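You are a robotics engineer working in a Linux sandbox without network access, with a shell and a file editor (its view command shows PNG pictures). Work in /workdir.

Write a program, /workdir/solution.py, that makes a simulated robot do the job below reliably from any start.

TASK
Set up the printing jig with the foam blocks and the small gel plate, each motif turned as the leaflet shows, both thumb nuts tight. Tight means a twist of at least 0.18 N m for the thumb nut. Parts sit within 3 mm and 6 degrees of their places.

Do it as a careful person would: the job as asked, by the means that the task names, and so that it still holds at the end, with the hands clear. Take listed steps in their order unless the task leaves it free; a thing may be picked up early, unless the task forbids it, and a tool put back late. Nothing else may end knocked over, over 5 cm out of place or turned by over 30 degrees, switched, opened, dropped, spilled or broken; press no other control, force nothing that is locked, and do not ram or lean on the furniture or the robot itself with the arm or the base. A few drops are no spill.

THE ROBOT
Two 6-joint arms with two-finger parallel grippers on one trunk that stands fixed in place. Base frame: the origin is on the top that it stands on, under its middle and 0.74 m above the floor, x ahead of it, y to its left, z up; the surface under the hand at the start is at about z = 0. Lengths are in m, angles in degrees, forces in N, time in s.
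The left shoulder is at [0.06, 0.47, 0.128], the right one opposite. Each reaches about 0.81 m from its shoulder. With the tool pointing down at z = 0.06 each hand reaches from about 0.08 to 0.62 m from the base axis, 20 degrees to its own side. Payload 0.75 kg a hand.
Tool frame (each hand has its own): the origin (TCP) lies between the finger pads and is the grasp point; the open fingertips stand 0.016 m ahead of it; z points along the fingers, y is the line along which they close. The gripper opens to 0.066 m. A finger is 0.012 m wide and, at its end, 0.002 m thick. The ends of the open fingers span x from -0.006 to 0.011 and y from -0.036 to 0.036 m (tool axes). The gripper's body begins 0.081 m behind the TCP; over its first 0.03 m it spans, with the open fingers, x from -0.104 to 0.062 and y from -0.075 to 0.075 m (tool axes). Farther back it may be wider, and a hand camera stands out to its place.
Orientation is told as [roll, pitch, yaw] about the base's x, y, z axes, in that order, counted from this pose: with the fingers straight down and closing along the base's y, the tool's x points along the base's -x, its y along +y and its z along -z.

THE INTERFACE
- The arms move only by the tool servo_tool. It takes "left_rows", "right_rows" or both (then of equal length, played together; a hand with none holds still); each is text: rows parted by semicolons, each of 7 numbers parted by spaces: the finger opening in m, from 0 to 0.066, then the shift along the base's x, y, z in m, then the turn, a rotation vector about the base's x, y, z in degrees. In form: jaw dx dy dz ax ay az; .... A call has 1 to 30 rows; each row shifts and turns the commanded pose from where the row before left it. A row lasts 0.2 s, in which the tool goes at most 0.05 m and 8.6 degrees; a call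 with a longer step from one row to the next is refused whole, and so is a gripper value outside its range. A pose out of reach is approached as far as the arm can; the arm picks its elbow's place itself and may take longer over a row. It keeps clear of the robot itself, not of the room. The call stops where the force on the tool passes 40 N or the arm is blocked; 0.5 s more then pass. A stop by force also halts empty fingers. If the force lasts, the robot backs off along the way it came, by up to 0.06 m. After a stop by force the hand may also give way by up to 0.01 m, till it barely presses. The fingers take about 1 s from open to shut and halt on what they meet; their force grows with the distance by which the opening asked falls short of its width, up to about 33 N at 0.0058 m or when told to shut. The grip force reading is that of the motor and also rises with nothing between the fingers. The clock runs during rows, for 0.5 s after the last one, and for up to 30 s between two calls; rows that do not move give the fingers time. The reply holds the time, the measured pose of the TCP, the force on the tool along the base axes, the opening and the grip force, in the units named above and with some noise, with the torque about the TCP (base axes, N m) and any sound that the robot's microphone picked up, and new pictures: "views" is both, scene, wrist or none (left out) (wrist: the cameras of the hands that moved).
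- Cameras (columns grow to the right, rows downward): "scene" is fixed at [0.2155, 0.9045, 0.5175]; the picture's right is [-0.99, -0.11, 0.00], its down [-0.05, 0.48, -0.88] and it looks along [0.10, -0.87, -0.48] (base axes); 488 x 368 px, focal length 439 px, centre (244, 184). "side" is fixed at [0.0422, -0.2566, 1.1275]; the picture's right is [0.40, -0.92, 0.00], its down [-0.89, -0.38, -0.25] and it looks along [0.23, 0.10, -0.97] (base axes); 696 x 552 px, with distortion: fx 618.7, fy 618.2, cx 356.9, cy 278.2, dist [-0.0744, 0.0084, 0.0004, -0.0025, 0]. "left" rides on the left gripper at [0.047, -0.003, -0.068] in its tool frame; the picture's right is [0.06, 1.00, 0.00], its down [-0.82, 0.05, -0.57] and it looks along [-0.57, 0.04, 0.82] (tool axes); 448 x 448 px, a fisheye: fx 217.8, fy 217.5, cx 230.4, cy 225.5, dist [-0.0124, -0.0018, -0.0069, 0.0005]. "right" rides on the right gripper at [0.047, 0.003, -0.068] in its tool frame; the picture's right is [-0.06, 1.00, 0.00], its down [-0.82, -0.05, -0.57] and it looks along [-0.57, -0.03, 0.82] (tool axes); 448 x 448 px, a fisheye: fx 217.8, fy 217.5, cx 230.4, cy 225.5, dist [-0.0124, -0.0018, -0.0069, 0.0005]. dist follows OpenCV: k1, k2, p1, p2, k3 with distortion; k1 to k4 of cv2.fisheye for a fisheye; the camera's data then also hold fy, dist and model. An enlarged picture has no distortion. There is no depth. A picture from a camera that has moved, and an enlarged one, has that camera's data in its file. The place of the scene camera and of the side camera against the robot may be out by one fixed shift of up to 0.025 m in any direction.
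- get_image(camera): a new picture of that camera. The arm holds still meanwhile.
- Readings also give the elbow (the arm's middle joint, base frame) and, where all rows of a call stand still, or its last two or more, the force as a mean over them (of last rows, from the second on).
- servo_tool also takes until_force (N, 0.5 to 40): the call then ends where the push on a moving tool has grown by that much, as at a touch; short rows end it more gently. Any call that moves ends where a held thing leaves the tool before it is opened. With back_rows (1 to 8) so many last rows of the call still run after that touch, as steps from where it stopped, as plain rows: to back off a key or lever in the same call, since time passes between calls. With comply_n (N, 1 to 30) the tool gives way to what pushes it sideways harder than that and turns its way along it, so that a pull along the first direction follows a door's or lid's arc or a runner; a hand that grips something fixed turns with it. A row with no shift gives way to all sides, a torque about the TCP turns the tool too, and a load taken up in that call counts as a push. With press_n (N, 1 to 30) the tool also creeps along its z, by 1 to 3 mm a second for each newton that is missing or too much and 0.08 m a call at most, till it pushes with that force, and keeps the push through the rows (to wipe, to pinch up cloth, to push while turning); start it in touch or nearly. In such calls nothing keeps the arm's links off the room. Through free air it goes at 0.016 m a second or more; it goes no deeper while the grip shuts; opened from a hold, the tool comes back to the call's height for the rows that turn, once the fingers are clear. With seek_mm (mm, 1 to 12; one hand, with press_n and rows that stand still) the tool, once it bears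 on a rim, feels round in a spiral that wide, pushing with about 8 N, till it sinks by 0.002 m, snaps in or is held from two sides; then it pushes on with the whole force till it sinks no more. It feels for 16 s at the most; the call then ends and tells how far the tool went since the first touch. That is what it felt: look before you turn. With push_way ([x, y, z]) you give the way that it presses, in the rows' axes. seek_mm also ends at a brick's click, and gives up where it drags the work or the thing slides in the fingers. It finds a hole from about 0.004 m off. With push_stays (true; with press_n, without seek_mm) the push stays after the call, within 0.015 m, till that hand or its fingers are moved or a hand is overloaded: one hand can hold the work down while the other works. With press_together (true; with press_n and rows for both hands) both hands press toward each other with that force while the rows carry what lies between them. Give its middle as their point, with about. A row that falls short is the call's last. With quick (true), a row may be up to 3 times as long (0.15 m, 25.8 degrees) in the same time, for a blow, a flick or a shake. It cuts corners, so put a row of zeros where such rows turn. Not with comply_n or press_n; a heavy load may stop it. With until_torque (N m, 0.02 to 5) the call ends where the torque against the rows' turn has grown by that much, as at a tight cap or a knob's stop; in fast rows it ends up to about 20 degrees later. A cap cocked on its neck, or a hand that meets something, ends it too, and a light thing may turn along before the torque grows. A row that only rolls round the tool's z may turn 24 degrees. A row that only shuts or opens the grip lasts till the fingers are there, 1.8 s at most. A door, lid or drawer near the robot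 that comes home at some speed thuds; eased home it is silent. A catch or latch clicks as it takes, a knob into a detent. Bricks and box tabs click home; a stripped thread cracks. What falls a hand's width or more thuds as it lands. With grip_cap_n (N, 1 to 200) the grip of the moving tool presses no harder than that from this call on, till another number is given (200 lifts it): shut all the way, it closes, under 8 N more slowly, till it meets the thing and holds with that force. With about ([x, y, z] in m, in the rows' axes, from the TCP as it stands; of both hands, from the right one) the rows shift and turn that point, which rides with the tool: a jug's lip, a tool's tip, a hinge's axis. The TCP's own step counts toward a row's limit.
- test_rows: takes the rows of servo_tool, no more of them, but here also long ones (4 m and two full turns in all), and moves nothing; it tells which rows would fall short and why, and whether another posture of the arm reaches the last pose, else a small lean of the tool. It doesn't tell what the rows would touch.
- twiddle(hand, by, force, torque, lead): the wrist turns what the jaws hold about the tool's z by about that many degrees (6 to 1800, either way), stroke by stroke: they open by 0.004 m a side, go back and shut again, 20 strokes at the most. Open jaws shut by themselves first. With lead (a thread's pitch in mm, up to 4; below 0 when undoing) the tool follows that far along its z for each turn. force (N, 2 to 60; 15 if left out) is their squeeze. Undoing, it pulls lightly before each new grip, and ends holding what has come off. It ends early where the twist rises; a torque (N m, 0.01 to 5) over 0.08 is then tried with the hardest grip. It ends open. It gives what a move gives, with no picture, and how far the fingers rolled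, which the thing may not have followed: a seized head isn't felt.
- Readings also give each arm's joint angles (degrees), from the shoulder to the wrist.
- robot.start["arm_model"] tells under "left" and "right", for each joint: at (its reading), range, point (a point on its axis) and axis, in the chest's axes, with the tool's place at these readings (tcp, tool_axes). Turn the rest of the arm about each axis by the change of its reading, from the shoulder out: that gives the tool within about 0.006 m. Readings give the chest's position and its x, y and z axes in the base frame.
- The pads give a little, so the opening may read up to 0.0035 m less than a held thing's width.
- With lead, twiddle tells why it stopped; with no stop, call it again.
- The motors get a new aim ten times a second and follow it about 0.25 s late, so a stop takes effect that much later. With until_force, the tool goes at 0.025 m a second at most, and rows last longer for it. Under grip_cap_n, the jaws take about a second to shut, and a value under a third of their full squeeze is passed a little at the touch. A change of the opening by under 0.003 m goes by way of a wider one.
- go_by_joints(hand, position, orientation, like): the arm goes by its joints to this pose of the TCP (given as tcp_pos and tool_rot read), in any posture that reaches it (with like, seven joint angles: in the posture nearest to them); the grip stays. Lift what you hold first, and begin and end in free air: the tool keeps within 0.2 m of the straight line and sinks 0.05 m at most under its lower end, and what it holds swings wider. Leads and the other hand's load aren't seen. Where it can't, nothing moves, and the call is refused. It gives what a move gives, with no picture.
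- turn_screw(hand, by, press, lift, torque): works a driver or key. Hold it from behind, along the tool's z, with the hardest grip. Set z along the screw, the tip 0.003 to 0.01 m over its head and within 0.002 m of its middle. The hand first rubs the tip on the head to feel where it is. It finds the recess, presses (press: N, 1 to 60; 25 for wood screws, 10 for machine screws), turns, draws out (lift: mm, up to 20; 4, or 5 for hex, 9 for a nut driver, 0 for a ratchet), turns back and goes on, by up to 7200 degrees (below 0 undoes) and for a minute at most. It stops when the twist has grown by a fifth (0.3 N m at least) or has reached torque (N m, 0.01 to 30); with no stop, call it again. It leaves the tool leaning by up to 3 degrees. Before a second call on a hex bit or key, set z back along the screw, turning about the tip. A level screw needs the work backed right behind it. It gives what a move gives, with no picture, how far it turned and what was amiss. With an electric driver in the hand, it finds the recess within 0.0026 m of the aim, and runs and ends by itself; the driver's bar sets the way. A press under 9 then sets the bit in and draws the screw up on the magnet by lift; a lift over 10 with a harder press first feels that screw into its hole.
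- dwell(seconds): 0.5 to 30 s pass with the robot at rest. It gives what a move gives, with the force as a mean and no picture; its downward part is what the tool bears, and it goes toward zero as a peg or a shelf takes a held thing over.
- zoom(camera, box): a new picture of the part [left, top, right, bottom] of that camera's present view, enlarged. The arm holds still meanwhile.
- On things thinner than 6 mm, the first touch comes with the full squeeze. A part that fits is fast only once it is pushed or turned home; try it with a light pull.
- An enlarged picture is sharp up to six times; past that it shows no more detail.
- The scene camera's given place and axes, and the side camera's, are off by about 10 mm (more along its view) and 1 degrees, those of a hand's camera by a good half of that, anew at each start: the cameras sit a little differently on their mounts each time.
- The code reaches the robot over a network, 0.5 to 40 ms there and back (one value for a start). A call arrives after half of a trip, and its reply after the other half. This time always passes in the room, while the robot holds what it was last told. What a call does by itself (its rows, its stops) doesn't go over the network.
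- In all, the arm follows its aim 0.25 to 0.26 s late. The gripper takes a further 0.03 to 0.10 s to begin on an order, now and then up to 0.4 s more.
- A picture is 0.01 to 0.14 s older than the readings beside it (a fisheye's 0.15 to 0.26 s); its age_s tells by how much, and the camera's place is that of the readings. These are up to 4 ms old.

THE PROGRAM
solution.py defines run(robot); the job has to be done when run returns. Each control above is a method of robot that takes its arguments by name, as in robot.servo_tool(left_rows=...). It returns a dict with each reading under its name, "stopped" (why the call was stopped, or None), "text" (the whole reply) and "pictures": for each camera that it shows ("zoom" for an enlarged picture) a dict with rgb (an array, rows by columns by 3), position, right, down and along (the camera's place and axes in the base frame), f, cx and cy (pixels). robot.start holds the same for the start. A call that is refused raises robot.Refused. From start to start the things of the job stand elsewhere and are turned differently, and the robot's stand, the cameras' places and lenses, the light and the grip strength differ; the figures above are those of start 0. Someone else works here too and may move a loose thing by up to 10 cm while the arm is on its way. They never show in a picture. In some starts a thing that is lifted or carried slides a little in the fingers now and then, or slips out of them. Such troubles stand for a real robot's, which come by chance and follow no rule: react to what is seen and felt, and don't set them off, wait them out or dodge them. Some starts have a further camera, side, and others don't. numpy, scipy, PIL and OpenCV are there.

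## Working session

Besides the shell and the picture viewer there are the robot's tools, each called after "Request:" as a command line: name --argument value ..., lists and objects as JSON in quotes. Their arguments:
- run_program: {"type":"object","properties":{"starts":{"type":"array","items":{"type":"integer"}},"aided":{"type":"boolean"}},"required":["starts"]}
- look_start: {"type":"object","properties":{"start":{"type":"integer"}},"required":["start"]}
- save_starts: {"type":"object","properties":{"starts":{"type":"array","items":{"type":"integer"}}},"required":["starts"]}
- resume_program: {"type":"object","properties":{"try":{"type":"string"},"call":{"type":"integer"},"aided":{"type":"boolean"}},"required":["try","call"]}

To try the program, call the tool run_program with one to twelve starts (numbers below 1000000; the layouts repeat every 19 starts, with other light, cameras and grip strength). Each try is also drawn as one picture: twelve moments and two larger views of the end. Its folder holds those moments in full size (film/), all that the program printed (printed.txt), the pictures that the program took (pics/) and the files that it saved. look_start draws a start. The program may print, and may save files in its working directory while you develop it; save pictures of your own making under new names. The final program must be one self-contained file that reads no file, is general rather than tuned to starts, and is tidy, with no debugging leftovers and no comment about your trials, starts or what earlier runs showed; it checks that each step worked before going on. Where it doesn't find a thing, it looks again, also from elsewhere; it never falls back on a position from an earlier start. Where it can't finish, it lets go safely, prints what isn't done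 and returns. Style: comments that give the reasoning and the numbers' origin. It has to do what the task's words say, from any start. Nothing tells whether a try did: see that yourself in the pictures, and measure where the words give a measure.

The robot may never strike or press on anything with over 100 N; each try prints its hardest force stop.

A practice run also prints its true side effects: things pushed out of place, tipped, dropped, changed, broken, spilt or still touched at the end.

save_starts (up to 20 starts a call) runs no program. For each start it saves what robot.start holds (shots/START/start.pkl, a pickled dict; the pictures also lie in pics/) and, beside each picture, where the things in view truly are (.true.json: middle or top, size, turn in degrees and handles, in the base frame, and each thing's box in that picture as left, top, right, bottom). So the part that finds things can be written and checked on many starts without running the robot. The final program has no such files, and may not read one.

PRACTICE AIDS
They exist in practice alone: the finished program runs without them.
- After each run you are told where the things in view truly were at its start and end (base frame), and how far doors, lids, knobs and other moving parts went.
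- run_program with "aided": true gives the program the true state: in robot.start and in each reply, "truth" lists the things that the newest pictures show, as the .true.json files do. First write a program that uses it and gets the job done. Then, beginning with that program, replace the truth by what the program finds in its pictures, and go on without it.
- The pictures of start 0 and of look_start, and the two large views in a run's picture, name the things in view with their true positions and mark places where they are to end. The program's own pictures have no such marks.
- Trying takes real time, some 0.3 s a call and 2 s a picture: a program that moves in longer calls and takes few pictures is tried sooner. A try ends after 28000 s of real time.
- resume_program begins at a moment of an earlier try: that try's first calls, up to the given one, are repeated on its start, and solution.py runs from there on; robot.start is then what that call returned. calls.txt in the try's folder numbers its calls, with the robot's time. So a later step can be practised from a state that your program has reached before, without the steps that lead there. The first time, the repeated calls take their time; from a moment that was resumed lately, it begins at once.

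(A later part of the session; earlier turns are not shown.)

```bash
cd /workdir && cat src/10_geom.py src/15_setback.py src/20_shapes.py
```

```text
"""Sets up the printing jig: six foam blocks, the lock bar, the gel plate, the frame and both thumb nuts.

The parts have less than a millimetre of play, while the soft arms are several millimetres from where they are read.
So the program works as follows.

- It uses the hands' cameras alone. A thing is found by its colour and outline, and then measured by fitting a model
  of its edges to the picture.
- Pictures of the jig from several sides calibrate both arms first.
- Each part is looked at again before it is gripped, and in the hand together with the jig. Then it is slid against
  the pocket's walls or its neighbours, which take out the last millimetre.
- Each part is checked in its seat, by sight or with a finger, before the next one is begun. One that has slipped,
  tumbled or been moved is searched for and fitted anew.
- The nuts are turned stroke by stroke till the wrist feels the twist, and are then seen to be down on the frame.

Poses are 4 x 4 matrices in the base frame, in metres and radians; tables of sizes are in millimetres and degrees.
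"""
import copy
from contextlib import suppress
from itertools import cycle, islice, product

import cv2
import numpy as np
from scipy.optimize import least_squares
from scipy.spatial.transform import Rotation

MM = 1e-3
DEG = np.pi / 180
UP = np.array([0.0, 0.0, 1.0])


# ---------------------------------------------------------------- rigid motions

def pose(R=None, p=(0, 0, 0)):
    T = np.eye(4)
    if R is not None:
        T[:3, :3] = R
    T[:3, 3] = p
    return T


def shift(x=0.0, y=0.0, z=0.0):
    return pose(None, (x, y, z))


def raised(T, height):
    return shift(z=height) @ T


def rx(a):
    c, s = np.cos(a), np.sin(a)
    return np.array([[1, 0, 0], [0, c, -s], [0, s, c]])


def ry(a):
    c, s = np.cos(a), np.sin(a)
    return np.array([[c, 0, s], [0, 1, 0], [-s, 0, c]])


def rz(a):
    c, s = np.cos(a), np.sin(a)
    return np.array([[c, -s, 0], [s, c, 0], [0, 0, 1]])


def inv(T):
    R = T[:3, :3].T
    return pose(R, -R @ T[:3, 3])


def apply(T, P):
    return np.asarray(P) @ T[:3, :3].T + T[:3, 3]


def rotvec(R):
    return Rotation.from_matrix(R).as_rotvec()


def twist(x):
    """The motion with rotation vector x[:3] and shift x[3:]."""
    return pose(cv2.Rodrigues(np.asarray(x[:3], float))[0], x[3:6])


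def untwist(T):
    return np.r_[rotvec(T[:3, :3]), T[:3, 3]]


def yaw_of(T):
    return np.arctan2(T[1, 0], T[0, 0])


def tilt_of(T):
    return np.arccos(np.clip(T[2, 2], -1, 1))


def flat(x, y, z, yaw):
    return pose(rz(yaw), (x, y, z))


def wrap(a, period=2 * np.pi):
    return (a + period / 2) % period - period / 2


def unit(v):
    return v / (np.linalg.norm(v, axis=-1, keepdims=True) + 1e-12)



class Setback(Exception):
    """A step didn't work out; the caller looks again and tries anew."""


class Lost(Setback):
    """A search of the whole table has not found a thing."""


class Cramped(Setback):
    """The fingers have no room to grip a thing where it lies."""


# ---------------------------------------------------------------- the parts
# Sizes are in mm, measured once from close pictures of the parts. Each part's frame has z up.
# The jig's has its origin in the middle of its top face, x to the small pocket, y to the studs.

def rectangle(x0, x1, y0, y1):
    return [(x0, y0), (x1, y0), (x1, y1), (x0, y1)]


def circle(x, y, r, n=24):
    return [(x + r * np.cos(a), y + r * np.sin(a)) for a in np.arange(n) * 2 * np.pi / n]


def mirrored(half):
    """A whole outline from its right half, which runs upward and begins and ends on x = 0."""
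    return half + [(-x, y) for x, y in half[-2:0:-1]]


def turned(outline):
    """An outline turned a quarter turn clockwise."""
    return [(y, -x) for x, y in outline]


class Prism:
    """An upright prism, or a hole of that form, as the edges that a camera would see of it.

    Without creases only its silhouette counts; radius is the rounding of its edges. cue names a
    quality of colour (see View.cue) that is greater inside the outline, or outside it if reverse."""

    def __init__(self, corners, bottom, top, step, cue=None, reverse=False, hole=False, creases=False,
                 foot=True, uprights=False, radius=0.0):
        self.corners = np.array(corners, float) * MM
        self.cue, self.sense = cue, -1 if reverse else 1
        self.bottom, self.top, self.radius = bottom * MM, top * MM, radius * MM
        self.hole, self.creases, self.foot, self.uprights = hole, creases, foot, uprights
        sides = np.roll(self.corners, -1, 0) - self.corners
        counts = np.maximum(1, np.round(np.linalg.norm(sides, axis=1) / (step * MM))).astype(int)
        self.side = np.repeat(np.arange(len(sides)), counts)
        share = np.concatenate([(np.arange(n) + 0.5) / n for n in counts])
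        self.xy = self.corners[self.side] + share[:, None] * sides[self.side]
        self.along = np.c_[unit(sides), np.zeros(len(sides))]
        self.normal = np.cross(self.along, UP) * (-1 if hole else 1)
        n = max(2, round((top - bottom) / step))
        self.levels = self.bottom + (self.top - self.bottom) * (np.arange(n) + 0.5) / n

    def moved(self, by):
        new = copy.copy(self)
        new.corners, new.xy = self.corners + by[:2], self.xy + by[:2]
        new.bottom, new.top, new.levels = self.bottom + by[2], self.top + by[2], self.levels + by[2]
        return new

    def edges(self, eye):
        """Points on the edges seen from eye, the edges' directions, and directions out of the outline."""
        facing = ((eye[:2] - self.corners) * self.normal[:, :2]).sum(1) > 0
        rows = []
        for z, way, cap_seen in ((self.top, 1, eye[2] > self.top), (self.bottom, -1, eye[2] < self.bottom)):
            use = ((facing | cap_seen) if self.creases else (facing != cap_seen))[self.side]
            P = np.c_[self.xy, np.full(len(self.xy), z)]
            if way < 0:
                use &= self.foot
                if self.hole:  # the floor's edge shows only through the opening
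                    at_rim = P + (eye - P) * (self.top - z) / max(eye[2] - z, MM)
                    use &= ((at_rim[:, :2] > self.corners.min(0)) & (at_rim[:, :2] < self.corners.max(0))).all(1)
            rows.append(np.c_[P, self.along[self.side], self.normal[self.side] + way * UP][use])
        if self.uprights:
            for i in np.flatnonzero(facing != np.roll(facing, 1)):
                out = self.normal[i] + self.normal[i - 1]
                rows.append([np.r_[self.corners[i], z, UP, out] for z in self.levels])
        P, D, out = np.split(np.vstack(rows), 3, axis=1)
        if self.radius:
            across = unit(np.cross(D, eye - P))
            P = P + self.radius * (across * np.sign((across * out).sum(1, keepdims=True)) - out)
        return P, D, out * (-1 if self.hole else 1)


class Shape:
    """A part: prisms for its edges, and boxes (x0, x1, y0, y1, z0, z1) for its bulk."""

    def __init__(self, prisms, boxes, clear=False):
        self.prisms, self.cues, self.clear = prisms, [(p.cue, p.sense) for p in prisms], clear
        self.boxes = np.array(boxes, float).reshape(-1, 3, 2) * MM
        self.low, self.high = self.boxes[:, :, 0].min(0), self.boxes[:, :, 1].max(0)

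    def joined(self, other, at):
        return Shape(self.prisms + [p.moved(at) for p in other.prisms],
                     np.vstack([self.boxes, other.boxes + at[:, None]]) / MM)

    def edges(self, eye):
        """As Prism.edges, for all that the part doesn't hide itself, with each point's prism."""
        found = [p.edges(eye) for p in self.prisms]
        P, D, out = (np.vstack(a) for a in zip(*found))
        owner = np.repeat(np.arange(len(found)), [len(f[0]) for f in found])
        keep = self.clear | ~self.hides(P, eye, -1.2 * MM)
        return P[keep], D[keep], out[keep], owner[keep]

    def hides(self, P, eye, grown):
        """Which of the points this part, grown by so much, hides from eye (all in its frame)."""
        ray = (eye - P)[:, None]
        ray = np.where(np.abs(ray) < 1e-9, 1e-9, ray)
        a = (self.boxes[:, :, 0] - grown - P[:, None]) / ray
        b = (self.boxes[:, :, 1] + grown - P[:, None]) / ray
        enter, leave = np.minimum(a, b).max(2), np.maximum(a, b).min(2)
        return ((enter < leave) & (leave > 0) & (enter < 1)).any(1)

    def distance(self, P):
        """Distance of points (in its frame) from the part; negative inside it."""
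        d = np.maximum(self.boxes[:, :, 0] - P[:, None], P[:, None] - self.boxes[:, :, 1])
        return (np.linalg.norm(np.maximum(d, 0), axis=2) + np.minimum(d.max(2), 0)).min(1)

    def points(self, step=12 * MM):
        """A grid of points over the part's boxes."""
        return np.vstack([grid(box, step) for box in self.boxes])


def grid(box, step):
    axes = [np.linspace(a, b, int(np.ceil((b - a) / step)) + 1) for a, b in box]
    return np.stack(np.meshgrid(*axes), -1).reshape(-1, 3)


BOARD_Z = 6 * MM             # the work board's top over the table
JIG_Z = BOARD_Z + 22 * MM    # the jig's top
BIG = (-94.8, 1.75, -71.35, 49.4)
SMALL = (30.15, 86.85, -71.35, 49.4)
STUDS = ((-80, 72), (80, 72))
STUD_TOP = 16 * MM
BLOCK_TOP = 12.5 * MM        # the seated blocks' motifs
PLATE = 8 * MM               # the frame's thickness

JIG = Shape(
    [Prism(rectangle(-110, 110, -91, 91), -15, 0, 6, creases=True)]
    + [Prism(rectangle(*p), -9, 0, 4, hole=True, creases=True) for p in (BIG, SMALL)],
    [(-110, 110, -91, 91, -22, -9), (-110, 110, -91, BIG[2], -9, 0), (-110, 110, BIG[3], 91, -9, 0),
     (-110, BIG[0], -91, 91, -9, 0), (BIG[1], SMALL[0], -91, 91, -9, 0), (SMALL[1], 110, -91, 91, -9, 0)]
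    + [(x - 3, x + 3, y - 3, y + 3, 0, 16) for x, y in STUDS])
JIG_OUTLINE = Shape([Prism(rectangle(-110, 110, -91, 91), -15, 0, 6, 'wood')], [(-110, 110, -91, 91, -15, 0)])

# The frame's origin is in the middle of its plate's top face; its windows are 2 mm wider than the pockets.
WINDOWS = ((-97.0, 3.6, -73.5, 51.4), (28.0, 88.9, -73.5, 51.4))
FRAME_BOXES = [(-110, 110, -91, -73.5, -8, 0), (-110, 110, 51.4, 91, -8, 0), (-110, -97, -91, 91, -8, 0),
               (3.6, 28, -91, 91, -8, 0), (88.9, 110, -91, 91, -8, 0), (-35, 35, 63, 77, 0, 18)]
FRAME = Shape(
    [Prism(rectangle(-110, 110, -91, 91), -8, 0, 5, creases=True),
     Prism(rectangle(-35, 35, 63, 77), 0, 18, 4, 'frame', reverse=True, radius=0.5)]
    + [Prism(rectangle(*w), -8, 0, 5, hole=True, creases=True) for w in WINDOWS]
    + [Prism(circle(x, y, 3.55, 10), -8, 0, 4, hole=True, creases=True, foot=False) for x, y in STUDS], FRAME_BOXES)
FRAME_OUTLINE = Shape(
    [Prism(rectangle(-110, 110, -91, 91), -8, 0, 6, 'frame')]
    + [Prism(rectangle(*w), -8, 0, 6, 'frame', reverse=True, hole=True) for w in WINDOWS], FRAME_BOXES)

# The motifs, upright as on the leaflet: black on house and boat, else white.
# A block's origin is in the middle of its coloured sheet.
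MOTIFS = {
    'heart': [mirrored([(0, -14.3), (12.8, 0.4), (14.0, 2.6), (14.3, 4.9), (13.2, 9.0), (11.4, 10.7), (9.5, 11.9),
                        (6.8, 12.2), (4.1, 11.5), (1.2, 9.1), (0, 6.9)])],
    'tree': [mirrored([(0, -15.1), (3.1, -15.1), (3.1, -9.1), (14.1, -9.1), (5.2, 2.0), (9.2, 2.0), (0, 15.2)])],
    'house': [mirrored([(0, -4.1), (2.7, -4.1), (2.7, -14.2), (10.3, -14.2), (10.3, 1.1), (15.2, 1.1), (0, 15.2)])],
    'fish': [turned(mirrored([(0, -15.2), (9.1, -15.2), (2.6, -7.1), (6.9, -2.3), (8.1, 0.7), (8.6, 4.9), (8.0, 7.7),
                              (6.5, 10.9), (4.1, 13.6), (0, 16.1)]))],
    'moon': [turned(mirrored([(0, -12.5), (4.7, -11.7), (8.8, -9.7), (11.6, -6.8), (13.5, -3.8), (14.5, 0), (14.6, 3.9),
                              (13.8, 6.8), (12.0, 10.5), (10.4, 6.3), (8.7, 3.3), (5.1, 0.3), (0, -0.8)]))],
    'boat': [[(-9.2, -13.8), (9.2, -13.8), (15.1, -5.9), (-15.1, -5.9)], [(-8.0, -3.9), (11.0, -3.9), (-8.0, 15.1)]],
}
BLOCKS = {name: Shape([Prism(rectangle(-19.4, 19.4, -19.4, 19.4), -1.8, 0, 2.5, name)]
                      + [Prism(m, 0, 2, 2.5, 'dark', reverse=name not in ('house', 'boat')) for m in motif],
                      [(-20, 20, -20, 20, -20, 0)])
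          for name, motif in MOTIFS.items()}
# On its side or its face, a block shows its wooden body and the rim of its sheet.
TUMBLED_BLOCKS = {name: Shape([Prism(rectangle(-19.6, 19.6, -19.6, 19.6), -19.7, -2, 2.5, creases=True, uprights=True),
                               Prism(rectangle(-19.4, 19.4, -19.4, 19.4), -1.8, 0, 3.5, name)], [(-20, 20, -20, 20, -20, 0)])
                  for name in BLOCKS}

# The bar's origin is in the middle of its top; the gel plate's is on its green carrier, under the clear gel.
BAR = Shape([Prism(rectangle(-7.55, 7.55, -59, 59), -20, 0, 2.5, 'soot', uprights=True, radius=1.5)],
            [(-8, 8, -59, 59, -20, 0)])
GEL = Shape([Prism(rectangle(-27.7, 27.7, -60, 60), -13, 0, 3, 'gel', uprights=True, radius=1.4),
             Prism(rectangle(-27.1, 27.1, -60.2, 60.2), 0, 8.4, 3, foot=False, radius=4.6)],
            [(-28, 28, -60, 60, -13, 8.5)], clear=True)

# The nut's origin is in the middle of its knob's top; the brass collar is below the knob.
NUTS = ('nut', 'other nut')
NUT = Shape([Prism(circle(0, 0, 12.6), -10, 0, 2.5, 'soot', uprights=True),
             Prism(circle(0, 0, 3.2, 12), -16, 0, 2.5, hole=True, creases=True, foot=False),
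             Prism(circle(0, 0, 6.5, 16), -16, -10, 2.5, 'brass', uprights=True)],
            [(-12, 12, -7, 7, -10, 0), (-7, 7, -12, 12, -10, 0), (-10, 10, -10, 10, -10, 0), (-5, 5, -5, 5, -16, -10)])

# The part of a stud that stands out of the frame, seen from the origin of its seated nut.
STUD = Shape([Prism(circle(0, 0, 3, 20), -16, -8, 1, 'frame', reverse=True, foot=False, uprights=True, radius=0.8)],
             [(-2, 2, -2, 2, -16, -8)])
```

```bash
cd /workdir && cat src/30_vision.py src/40_arm.py
```

```text
# ---------------------------------------------------------------- seeing

# The parts' colours as chroma (see View): measured against the white board, so that light and cast drop out.
COLOURS = {
    'heart': (.13, -.13, 0), 'tree': (-.12, .16, -.05), 'house': (.16, .08, -.23), 'fish': (-.19, -.03, .22),
    'moon': (-.02, -.12, .15), 'boat': (.24, -.03, -.21), 'wood': (.07, 0, -.07), 'frame': (.18, -.09, -.09),
    'brass': (.14, .04, -.18),
}
GREEN = np.float32([0, 1, 0.14]) / 0.018  # 1 on the gel plate; 0 on the board and on the bluish table

# Corners of one finger in the tool frame, y counted outward from its pad (mm, from the hand's own pictures).
FINGER = np.array([(8.8, 1.7, 13.7), (19, 24.9, -38.4), (8.4, -0.3, 13.2), (-0.9, -0.2, 13.9), (-26.8, 7, -56),
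                   (24.4, 25.8, -44.5), (24.3, 26.3, -57.7), (-18.7, 7.7, -72.5), (20.1, 5, -41.6)]) * MM
CARRIAGE = np.array([(x, y, z) for x in (-24, 25) for y in (14, 75) for z in (-41, -75)]) * MM


def both_fingers(P, opening):
    return [(P + (0, opening / 2, 0)) * (1, side, 1) for side in (-1, 1)]


class Fingers:
    """The three edges of each finger that always stand out against the background, as a shape to be fitted."""
    cues = [('black', 1)]

    def __init__(self, opening):
        rows = []
        for corners, side in zip(both_fingers(FINGER, opening), (-1, 1)):
            for a, b, shares, out in ((0, 1, np.linspace(.04, .85, 20), (0, side, 0)),
                                      (2, 3, np.linspace(.2, .8, 6), (0, -side, 1)),
                                      (3, 4, np.linspace(.04, .9, 20), (0, -side, 0))):
                line = corners[b] - corners[a]
                rows += [np.r_[corners[a] + s * line, unit(line), out] for s in shares]
        self.lines = np.split(np.array(rows), 3, axis=1)

    def edges(self, eye):
        return (*self.lines, np.zeros(len(self.lines[0]), int))


class View:
    """One picture of a hand's camera, whose pose is eye. white is the board's colour in that camera."""

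    def __init__(self, picture, eye, white):
        self.rgb, self.eye = picture['rgb'], eye
        self.focal = np.array([picture['f'], picture.get('fy', picture['f'])])
        self.centre = np.array([picture['cx'], picture['cy']]) - 0.5  # OpenCV counts from the first pixel's middle
        self.fisheye = picture['dist'] if picture.get('model') == 'fisheye' else None
        self.clear = np.zeros(self.rgb.shape[:2], np.uint8)
        self.clear[3:-3, 3:-3] = 1
        if self.fisheye is not None:  # outside the lens's circle it is black, and the gripper's body fills its foot
            down, across = (np.indices(self.clear.shape).T - self.centre[::-1]).T / self.focal[0]
            self.clear[(np.hypot(across, down) > 1.02) | (down > 0.68)] = 0
        # The square root evens out the contrast of edges between light and shade.
        self.tone = cv2.GaussianBlur(np.sqrt(self.rgb.astype(np.float32) / 255), (0, 0), 0.6)
        balanced = self.tone ** 2 / np.float32(white)
        balanced /= max(np.percentile(balanced.min(2)[self.clear > 0], 90), 0.05)
        self.light = balanced.mean(2)
        self.chroma = (balanced - self.light[..., None]) / (3 * self.light[..., None] + 0.15)
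        self.cues = {}

    def project(self, P):
        """The pixels of points given in the camera's frame."""
        xy, z = P[..., :2], P[..., 2:]
        if self.fisheye is None:
            return self.focal * xy / np.maximum(z, MM) + self.centre
        r = np.linalg.norm(xy, axis=-1, keepdims=True) + 1e-12
        angle = np.minimum(np.arctan2(r, z), 1.45)  # the lens's polynomial holds no farther
        return self.focal * xy / r * angle * np.polyval([*self.fisheye[::-1], 1], angle ** 2) + self.centre

    def pixels(self, P):
        return self.project(apply(inv(self.eye), P))

    @staticmethod
    def sample(image, uv, how=cv2.INTER_CUBIC):
        return cv2.remap(image, np.clip(uv, -9, 9999).astype(np.float32), None, how)

    def shows(self, uv):
        column, row = np.moveaxis(np.clip(np.round(uv), 0, np.array(self.clear.shape[::-1]) - 1).astype(int), -1, 0)
        return self.clear[row, column] > 0

    def cover(self, corners, margin):
        """Leave out the part of the picture that a convex body with these corners takes up."""
        between = np.linspace(corners[:, None], corners[None], 6).reshape(-1, 3)
        hull = cv2.convexHull(np.clip(self.pixels(between), -5000, 5000).round().astype(np.int32))
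        cv2.fillConvexPoly(self.clear, hull, 0)
        cv2.polylines(self.clear, [hull], True, 0, 2 * margin + 1)

    def cue(self, name):
        """A picture that is about 1 greater on a thing of this colour than on the board."""
        if name not in self.cues:
            if name in COLOURS:
                colour = np.float32(COLOURS[name])
                self.cues[name] = self.chroma @ (colour / (colour @ colour))
            elif name == 'gel':
                self.cues[name] = 0.6 * np.minimum(self.chroma @ GREEN, 1)
            elif name == 'beech':  # the blocks' wood has a hue of 0.5 to 0.54 on this scale, the jig's 0.38 to 0.44
                red, green, blue = cv2.split(cv2.GaussianBlur(self.chroma, (0, 0), 0.8))
                hue = (red - green) / np.maximum(red - blue, 0.01)
                warmth = np.interp(red - blue, (0.05, 0.1, 0.24, 0.3), (0, 1, 1, 0))  # more is the orange sheet's
                self.cues[name] = np.float32(np.minimum(np.interp(hue, (0.42, 0.5, 0.6, 0.68), (0, 1, 1, 0)), warmth))
            elif name == 'soot':  # dark and colourless, unlike wood in a shadow
                self.cues[name] = -np.maximum(self.light / 0.6, np.linalg.norm(self.chroma, axis=2) / 0.16).clip(0, 1.2)
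            elif name == 'black':  # blind to edges between things that are both lighter than the gripper
                self.cues[name] = -2 * np.minimum(self.tone.max(2), 0.6)
            else:
                self.cues[name] = -2 * self.tone.mean(2)
        return self.cues[name]

    def edges_near(self, shape, T, reach, others):
        """For each point on the edges that the shape at T would show: how it moves across its edge in the
        picture with a small twist of the shape, and the places and weights of the picture's edges within reach."""
        to_camera = inv(self.eye) @ T
        P, D, out, owner = shape.edges(inv(to_camera)[:3, 3])
        keep = self.shows(self.project(apply(to_camera, P)))
        for other, place in others:
            if keep.any():
                keep[keep] = ~other.hides(apply(inv(place) @ T, P[keep]), (inv(place) @ self.eye)[:3, 3], MM)
        steps = np.arange(-reach - 1, reach + 1.01, 0.5)
        if not keep.any():
            return np.zeros((0, 6)), np.zeros((0, len(steps) - 4)), np.zeros((0, len(steps) - 4))
        P, D, out, owner = P[keep], D[keep], out[keep], owner[keep]
        uv = self.project(apply(to_camera, P))
        slope = np.stack([self.project(apply(to_camera, P + 1e-5 * e)) - uv for e in np.eye(3)], 2) / 1e-5
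        along = unit(np.einsum('nij,nj->ni', slope, D))
        normal = along[:, ::-1] * (-1, 1)
        normal *= np.where(np.einsum('ni,nij,nj->n', normal, slope, out) < 0, -1, 1)[:, None]
        pull = np.einsum('ni,nij->nj', normal, slope)
        line = uv[:, None] + steps[:, None] * normal[:, None]
        profile = sum(self.sample(self.tone, line + k * along[:, None]) for k in (-1.2, 0, 1.2)) / 3
        rise = np.linalg.norm(profile[:, 2:] - profile[:, :-2], axis=2)
        before, here, after = rise[:, :-2], rise[:, 1:-1], rise[:, 2:]
        places = steps[2:-2] + 0.5 * np.clip(0.5 * (before - after) / (before - 2 * here + after - 1e-9), -1, 1)
        weights = ((here > before) & (here >= after) & (here > 0.012)) * np.minimum(here / 0.06, 1)
        weights *= self.shows(line[:, 2:-2])
        for i, (name, sense) in enumerate(shape.cues):
            mine = owner == i
            if name and mine.any():
                cue = sum(self.sample(self.cue(name), line[mine] + k * along[mine, None], cv2.INTER_LINEAR)
                          for k in (-1.2, 1.2)) / 2
                weights[mine] *= np.clip(sense * (cue[:, :-4] - cue[:, 4:]) / 0.15, 0.03, 1)
        return np.c_[np.cross(P, pull), pull], places, weights


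class Fit:
    """A shape's pose, with the number of its edge points in view and the share of them that the picture bears out."""

    def __init__(self, T, seen, share):
        self.T, self.seen, self.share = T, seen, share
        self.merit = seen * (share - 0.4)  # edges that aren't there count against a fit


def spread(tilt, turn, sideways, height):
    """How far a pose may be off (degrees and mm), as standard deviations of a twist."""
    return np.array([tilt * DEG, tilt * DEG, turn * DEG, sideways * MM, sideways * MM, height * MM])


def fit(view, shape, expected, doubt, width, others=(), start=None):
    """Move a shape from where it is expected till its edges lie on the picture's.

    Each edge point is drawn to the picture's edges within about width pixels; that width then narrows."""
    T = expected if start is None else start
    for width in [width * 0.6 ** k for k in range(9) if width * 0.6 ** k > 0.8] + [0.7, 0.6]:
        J, places, weights = view.edges_near(shape, T, np.ceil(3 * width), others)
        moved, x = untwist(inv(expected) @ T), np.zeros(6)
        noise = max(2 * width, 1.5) ** 2  # neighbouring points err alike, so each counts for less than it seems
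        for _ in range(4):
            near = weights * np.exp(-0.5 * ((places - (J @ x)[:, None]) / width) ** 2)
            total = near.sum(1)
            trust = total / (total + 0.15) / noise
            aim = (near * places).sum(1) / (total + 1e-9)
            x = np.linalg.solve(J.T @ (J * trust[:, None]) + np.diag(doubt ** -2.0),
                                J.T @ (trust * aim) - moved / doubt ** 2)
        T = T @ twist(x)
    return Fit(T, len(J), (total / (total + 0.15)).mean() if len(J) else 0.0)


def fit_around(view, shape, expected, doubt, width, others=(), tries=8):
    """The best of several fits that start scattered by the doubt, as one alone may stick on wrong edges."""
    scatter = np.random.RandomState(0).randn(tries, 6) * doubt * 0.7
    scatter[0] = 0
    return max((fit(view, shape, expected, doubt, width, others, expected @ twist(x)) for x in scatter),
               key=lambda f: f.merit)


def likeness(view, name):
    """A picture that runs from -1 to 1 with how much each pixel looks like a thing of this colour."""
    if name == 'beech':
        return 2 * view.cue(name) - 1
    if name not in COLOURS:  # the dark parts and the gel have little colour
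        measure = (cv2.blur(view.chroma @ GREEN, (3, 3)) / 0.3 - 1.6 if name == 'gel'
                   else -np.log(view.light / 0.42 + 0.01) / 0.5)
        return np.clip(np.minimum(measure, (0.1 - np.linalg.norm(view.chroma, axis=2)) / 0.02), -1, 1)
    colour = np.float32(COLOURS[name])
    along = view.cue(name)
    aside = np.linalg.norm(view.chroma - along[..., None] * colour, axis=2) / np.linalg.norm(colour)
    return np.clip(np.minimum((along - 0.5) / 0.2, (0.4 * along - aside) / 0.12), -1, 1)


def ground_grid(area, z, cell):
    x, y = np.meshgrid(np.arange(area[0], area[1], cell), np.arange(area[2], area[3], cell))
    return np.stack([x, y, np.full_like(x, z)], -1)


def match(view, evidence, marks, area, z, cell, yaws, count):
    """Flat poses at height z, with scores up to 1, where the evidence, seen from above, agrees with a pattern.

    marks are the pattern's outlines (mm), each with the evidence due in it; later ones cover earlier ones."""
    radius = int(max(np.linalg.norm(outline, axis=1).max() for outline, _ in marks) * MM / cell) + 1
    ground = ground_grid(np.add(area, np.array([-1, 1, -1, 1]) * radius * cell), z, cell)
    above = view.sample((evidence * view.clear).astype(np.float32), view.pixels(ground), cv2.INTER_LINEAR)
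    # Seen at a flatter angle than 30 degrees, a thing's sides hide its form.
    above *= np.linalg.norm(ground - view.eye[:3, 3], axis=2) < 2 * (view.eye[2, 3] - z)
    patterns = []
    for yaw in yaws:
        pattern = np.zeros((2 * radius + 1,) * 2, np.float32)
        for outline, due in marks:
            corners = np.array(outline) @ rz(yaw)[:2, :2].T * MM / cell + radius
            cv2.fillPoly(pattern, [np.round(corners * 16).astype(np.int32)], due, shift=4)
        # Both signs weigh the same, so that an even patch scores nothing.
        patterns.append(pattern / 2 / np.where(pattern > 0, pattern[pattern > 0].sum(), -pattern[pattern < 0].sum()))
    # Only the places with enough of the colour around them are worth turning the pattern on.
    amount = cv2.boxFilter((above > 0).astype(np.float32), -1, (2 * radius,) * 2, normalize=False)
    worth = amount[radius:-radius, radius:-radius] > 0.35 * (patterns[0] > 0).sum()
    found = []
    for left, top, wide, high, _ in cv2.connectedComponentsWithStats(worth.astype(np.uint8))[2][1:]:
        patch = above[top:top + high + 2 * radius, left:left + wide + 2 * radius]
        scores = np.array([cv2.matchTemplate(patch, pattern, cv2.TM_CCORR) for pattern in patterns])
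        best, turn = scores.max(0), scores.argmax(0)
        for _ in range(count):
            row, column = np.unravel_index(best.argmax(), best.shape)
            found.append((best[row, column], pose(rz(yaws[turn[row, column]]),
                                                  ground[top + row + radius, left + column + radius])))
            cv2.circle(best, (int(column), int(row)), max(3, radius * 2 // 3), -1, -1)
    return sorted(found, key=lambda f: -f[0])[:count]


# ---------------------------------------------------------------- the arms
# Link lengths and joint ranges are those of robot.start['arm_model']. Angles are counted as the right arm reads them.

SHOULDER = {'left': np.array([0.06, 0.47, 0.128]), 'right': np.array([0.06, -0.47, 0.128])}
UPPER_ARM, FOREARM, HAND = np.array([0.0596, 0, 0.3]), 0.3, 0.2
# Just short of the stops and of a straight wrist. With the elbow at 27 degrees, only 6 mm of reach are left.
LOWEST = np.array([-173, -102, 27, -173, 3, -173]) * DEG
HIGHEST = np.array([173, 68, 176, 173, 124.5, 173]) * DEG
SPARE = np.array([3, 3, 5, 3, 2.5, 5]) * DEG  # what plans leave of these ranges, for corrections
DOWN = np.diag([-1.0, 1, -1])  # the tool's axes when it points down, at no yaw
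OPEN = 0.066
# Where the cameras are meant to sit on the hands.
MOUNT = {'left': twist(np.r_[np.array([-28.09, -26.42, 83.55]) * DEG, np.array([47.04, -2.83, -68.5]) * MM]),
         'right': twist(np.r_[np.array([-26.88, -28.5, 90.13]) * DEG, np.array([47.07, 2.8, -68.45]) * MM])}


def chain(hand, q):
    """The elbow's place and the tool's pose at these joint angles."""
    R = rz(q[0]) @ ry(q[1])
    elbow = SHOULDER[hand] + R @ UPPER_ARM
    R = R @ ry(q[2])
    wrist = elbow + FOREARM * R[:, 2]
    R = R @ rz(q[3]) @ ry(q[4]) @ rz(q[5])
    return elbow, pose(R, wrist + HAND * R[:, 2])


def tool_at(hand, q):
    return chain(hand, q)[1]


def joints_at(hand, T):
    """The joint angles, elbow up, for a tool pose; for one out of reach the elbow is straight."""
    wrist = T[:3, 3] - HAND * T[:3, 2] - SHOULDER[hand]
    upper = np.linalg.norm(UPPER_ARM)
    kink = np.arctan2(UPPER_ARM[0], UPPER_ARM[2])
    bend = np.arccos(np.clip((wrist @ wrist - upper ** 2 - FOREARM ** 2) / (2 * upper * FOREARM), -1, 1))
    swing = np.arctan2(wrist[1], wrist[0])
    lean = (np.arctan2(np.hypot(wrist[0], wrist[1]), wrist[2])
            - np.arctan2(FOREARM * np.sin(bend), upper + FOREARM * np.cos(bend)))
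    M = (rz(swing) @ ry(lean + bend)).T @ T[:3, :3]
    return np.array([swing, lean - kink, bend + kink, np.arctan2(M[1, 2], M[0, 2]),
                     np.arccos(np.clip(M[2, 2], -1, 1)), np.arctan2(M[2, 1], -M[2, 0])])


def sag_and_play(hand, q):
    """By how much each joint hangs beyond its command, and by how much friction makes it trail.

    Both were fitted to the readings of free moves; they grow with the torque of the arm's weight."""
    def energy(q):
        elbow, T = chain(hand, q)
        return 9.81 * (0.775 * elbow[2] + 0.375 * apply(T, (0, 0, -HAND))[2] + 0.9 * apply(T, (-0.01, 0, -0.12))[2])
    level = energy(q)
    weight = np.array([0] + [(level - energy(q + 1e-5 * e)) / 1e-5 for e in np.eye(6)[1:5]] + [0])
    sag = weight * (0, 0.14, 0, 0.7, 0.5, 0) + (0, 0, 0.53, 0, 0, 0)
    play = np.array([0.28, 0.16 + 0.08 * abs(weight[1]), 0.33, 0.1, 0.08, 0.26])
    return sag * DEG, play * DEG


def way_between(A, B, long_way=False):
    """The way from one tool pose to another, as a function of its share. The TCP goes straight, and the
    tool turns about the vertical, so that a thing that is level in the hand at both ends stays level."""
    _, _, z, w = Rotation.from_matrix(B[:3, :3] @ A[:3, :3].T).as_quat()
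    turn = wrap(2 * np.arctan2(z, w))
    if long_way:
        turn -= np.copysign(2 * np.pi, turn)
    lean = np.r_[rotvec(rz(-turn) @ B[:3, :3] @ A[:3, :3].T), 0, 0, 0]

    def at(s):
        return pose(rz(s * turn) @ twist(s * lean)[:3, :3] @ A[:3, :3], A[:3, 3] + s * (B[:3, 3] - A[:3, 3]))
    return at, np.linalg.norm(B[:3, 3] - A[:3, 3]), np.hypot(turn, np.linalg.norm(lean))


def told_eye(picture):
    """The camera's pose as the readings have it; this dates the arm's pose to the picture."""
    axes = np.array([picture['right'], picture['down'], picture['along']]).T
    return pose(Rotation.from_matrix(axes).as_matrix(), picture['position'])


class Arm:
    """One arm with its camera. Poses are true ones: the joints' and the camera's errors are taken out."""

    def __init__(self, robot, hand):
        self.robot, self.hand = robot, hand
        self.offsets, self.mount, self.white = np.zeros(6), MOUNT[hand], np.ones(3)
        self.note(robot.start)
        self.told_mount = inv(self.tool) @ told_eye(robot.start['pictures'][hand])
        # Rows are steps of a commanded pose that is never told; it is estimated, and corrected after each free move.
        self.command, self.unsure = self.standstill(), True
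        self.jaw = float(np.clip(self.width, 0, OPEN))
        self.roll_torques = [0.09] * 3  # readings while turning nuts, begun with the wrist's usual friction

    def note(self, reply):
        R = Rotation.from_euler('xyz', reply[self.hand + '_tool_rot'], degrees=True).as_matrix() @ DOWN
        self.q = joints_at(self.hand, pose(R, reply[self.hand + '_tcp_pos']))
        self.width = reply[self.hand + '_grip_width']
        self.roll_torque = -R[:, 2] @ reply[self.hand + '_moment']  # with which the hand twists what it holds
        return reply

    @property
    def tool(self):
        return tool_at(self.hand, self.q + self.offsets)

    def reaches(self, T):
        q = joints_at(self.hand, T) - self.offsets
        return bool((q > LOWEST + SPARE).all() and (q < HIGHEST - SPARE).all())

    def over(self, T, height):
        """The pose that far over T, or as near to that as the arm reaches."""
        return next((P for P in (raised(T, h) for h in np.linspace(height, 0, 9)) if self.reaches(P)), T)

    def way(self, A, B, pace=30 * MM):
        """Poses, one a row, that ease from A to B within the joints' ranges; None if there are none."""
        for long_way in (False, True):
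            at, length, angle = way_between(A, B, long_way)
            # A row may turn 8.6 degrees; the eased middle is a quarter faster than the mean.
            rows = int(np.ceil(1.25 * max(length / pace, angle / (7.8 * DEG))))
            speed = np.minimum(np.minimum(np.arange(1, rows + 1), np.arange(rows, 0, -1)), max(1, rows // 5))
            poses = [at(s) for s in np.cumsum(speed) / max(speed.sum(), 1)] or [B]
            q = np.array([joints_at(self.hand, T) - self.offsets for T in [A] + poses])
            low, high = np.minimum(LOWEST, q[0] - DEG), np.maximum(HIGHEST, q[0] + DEG)
            if (q > low).all() and (q < high).all() and np.abs(np.diff(q, axis=0)).max() < 30 * DEG:
                return poses
        return None

    def vantages(self, point, distance, roll, lean, tilt):
        """Poses in reach whose camera has the point in the clear part of its picture, that far beyond the TCP.

        The tool is rolled, leans sideways, and tilts outward by as near to tilt as it can (all in degrees)."""
        outward = np.arctan2(*(point - SHOULDER[self.hand])[1::-1])
        for angle in sorted(range(-40, 70, 5), key=lambda a: abs(a - tilt)):
            R = rz(outward) @ ry(-angle * DEG) @ rx(lean * DEG) @ DOWN @ rz(roll * DEG)
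            T = pose(R, point - R @ (0.015, 0, distance))
            if self.reaches(T) and joints_at(self.hand, T)[2] > 40 * DEG:
                yield T

    def play(self, commands, jaws, **options):
        """Send commanded poses and finger openings as rows."""
        rows = []
        for T, jaw in zip(commands, jaws):
            step = np.r_[T[:3, 3] - self.command[:3, 3], rotvec(T[:3, :3] @ self.command[:3, :3].T) / DEG]
            parts = int(max(np.linalg.norm(step[:3]) / 0.049, np.linalg.norm(step[3:]) / 8.5)) + 1
            rows += [' '.join(f'{v:.5f}' for v in np.r_[jaw, step / parts])] * parts
            self.command, self.jaw = T, jaw
        for first in range(0, len(rows), 30):
            text = '; '.join(rows[first:first + 30])
            reply = self.note(self.robot.servo_tool(**{self.hand + '_rows': text}, **options))
            log('rows', self.hand, len(rows), self.command, self.tool, self.width, reply['stopped'])  #DBG
            [say('HEARD', line) for line in reply['text'].splitlines() if 'sound' in line or 'hear' in line]  #DBG
            trouble = reply['stopped'] or 'out of reach' in reply['text'] and f'the {self.hand} arm fell short'
            if trouble:
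                say('STOPPED', trouble)  #DBG
                self.command, self.unsure = self.standstill(), True  # the robot has moved the command by itself
                raise Setback(trouble)

    def standstill(self):
        """The command in the middle of each joint's play: under it the arm neither creeps nor pushes."""
        self.side = np.zeros(6)
        return tool_at(self.hand, self.q - sag_and_play(self.hand, self.q)[0])

    def follow(self, poses, jaw=None, free=True, rest=1):
        """Lead the tool through the poses. Each joint's command leads by its play, the way it is to move.

        free says that the hand touches nothing at the end, so what it misses by is an error of the command."""
        commands, q = [], self.q
        for T in poses:
            before, q = q, joints_at(self.hand, T) - self.offsets
            self.side = np.clip(self.side + (q - before) / (0.1 * DEG), -1, 1)
            sag, play = sag_and_play(self.hand, q)
            commands.append(tool_at(self.hand, q - sag + play * self.side))
        commands += commands[-1:] * rest
        self.play(commands, [self.jaw if jaw is None else jaw] * len(commands))
        if free:
            # Most of a miss is the arm's tremor of about 0.8 mm, which passes; so only a part is taken as error.
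            gain = 0.9 if self.unsure else 0.4
            self.command = tool_at(self.hand, joints_at(self.hand, self.command) + gain * (self.q - q))
            self.unsure = False

    def go(self, *stops, pace=30 * MM, **options):
        """Go straight from stop to stop."""
        poses = []
        for A, B in zip((self.tool,) + stops, stops):
            way = self.way(A, B, pace)
            if way is None:
                raise Setback(f'the {self.hand} arm has no way to {np.round(B[:3, 3], 3)}')
            poses += way
        self.follow(poses, **options)

    def settle(self, T, within, point):
        """Close in till a point that rides with the tool is that close to its place at T. Returns the last aim.

        The joints with the least play do most of it; those with much would stick and then jump."""
        place = apply(T, point)
        for _ in range(3):
            q, here = self.q + self.offsets, apply(self.tool, point)
            if np.linalg.norm(place - here) < within:
                break
            say('  settle', (here - place) / MM)  #DBG
            levers = np.array([apply(tool_at(self.hand, q + 1e-5 * e), point) - here for e in np.eye(6)]) / 1e-5
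            reluctance = np.diag(0.05 + 0.25 * sag_and_play(self.hand, q)[1] / DEG) ** 2
            T = tool_at(self.hand, q + np.linalg.solve(levers @ levers.T + reluctance, levers @ (place - here)))
            self.follow([T])
        return T

    def grip(self, jaw, **options):
        self.play([self.standstill()] * 3, [self.jaw, jaw, jaw], **options)

    def view(self, picture):
        view = View(picture, self.tool @ self.mount, self.white)
        for part in both_fingers(FINGER, self.width) + both_fingers(CARRIAGE, self.width):
            view.cover(apply(self.tool, part), 2)
        return view

    def look(self):
        picture = self.picture = self.robot.get_image(camera=self.hand)['pictures'][self.hand]
        q0 = self.q  #DBG
        self.q = joints_at(self.hand, told_eye(picture) @ inv(self.told_mount))
        log('drift', untwist(inv(tool_at(self.hand, q0)) @ tool_at(self.hand, self.q)))  #DBG
        log('picture', self.hand, picture, self.q, self.width, self.offsets, self.mount, self.white)  #DBG
        return self.view(picture)

    def find_mount(self, picture):
        """Find where the camera sits on the hand, from where the fingers show in its picture."""
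        view = View(picture, np.eye(4), self.white)
        found = fit_around(view, Fingers(self.width), inv(MOUNT[self.hand]), spread(1, 1, 6, 6), 8, tries=16)
        self.mount = inv(found.T)
        return found.share
```

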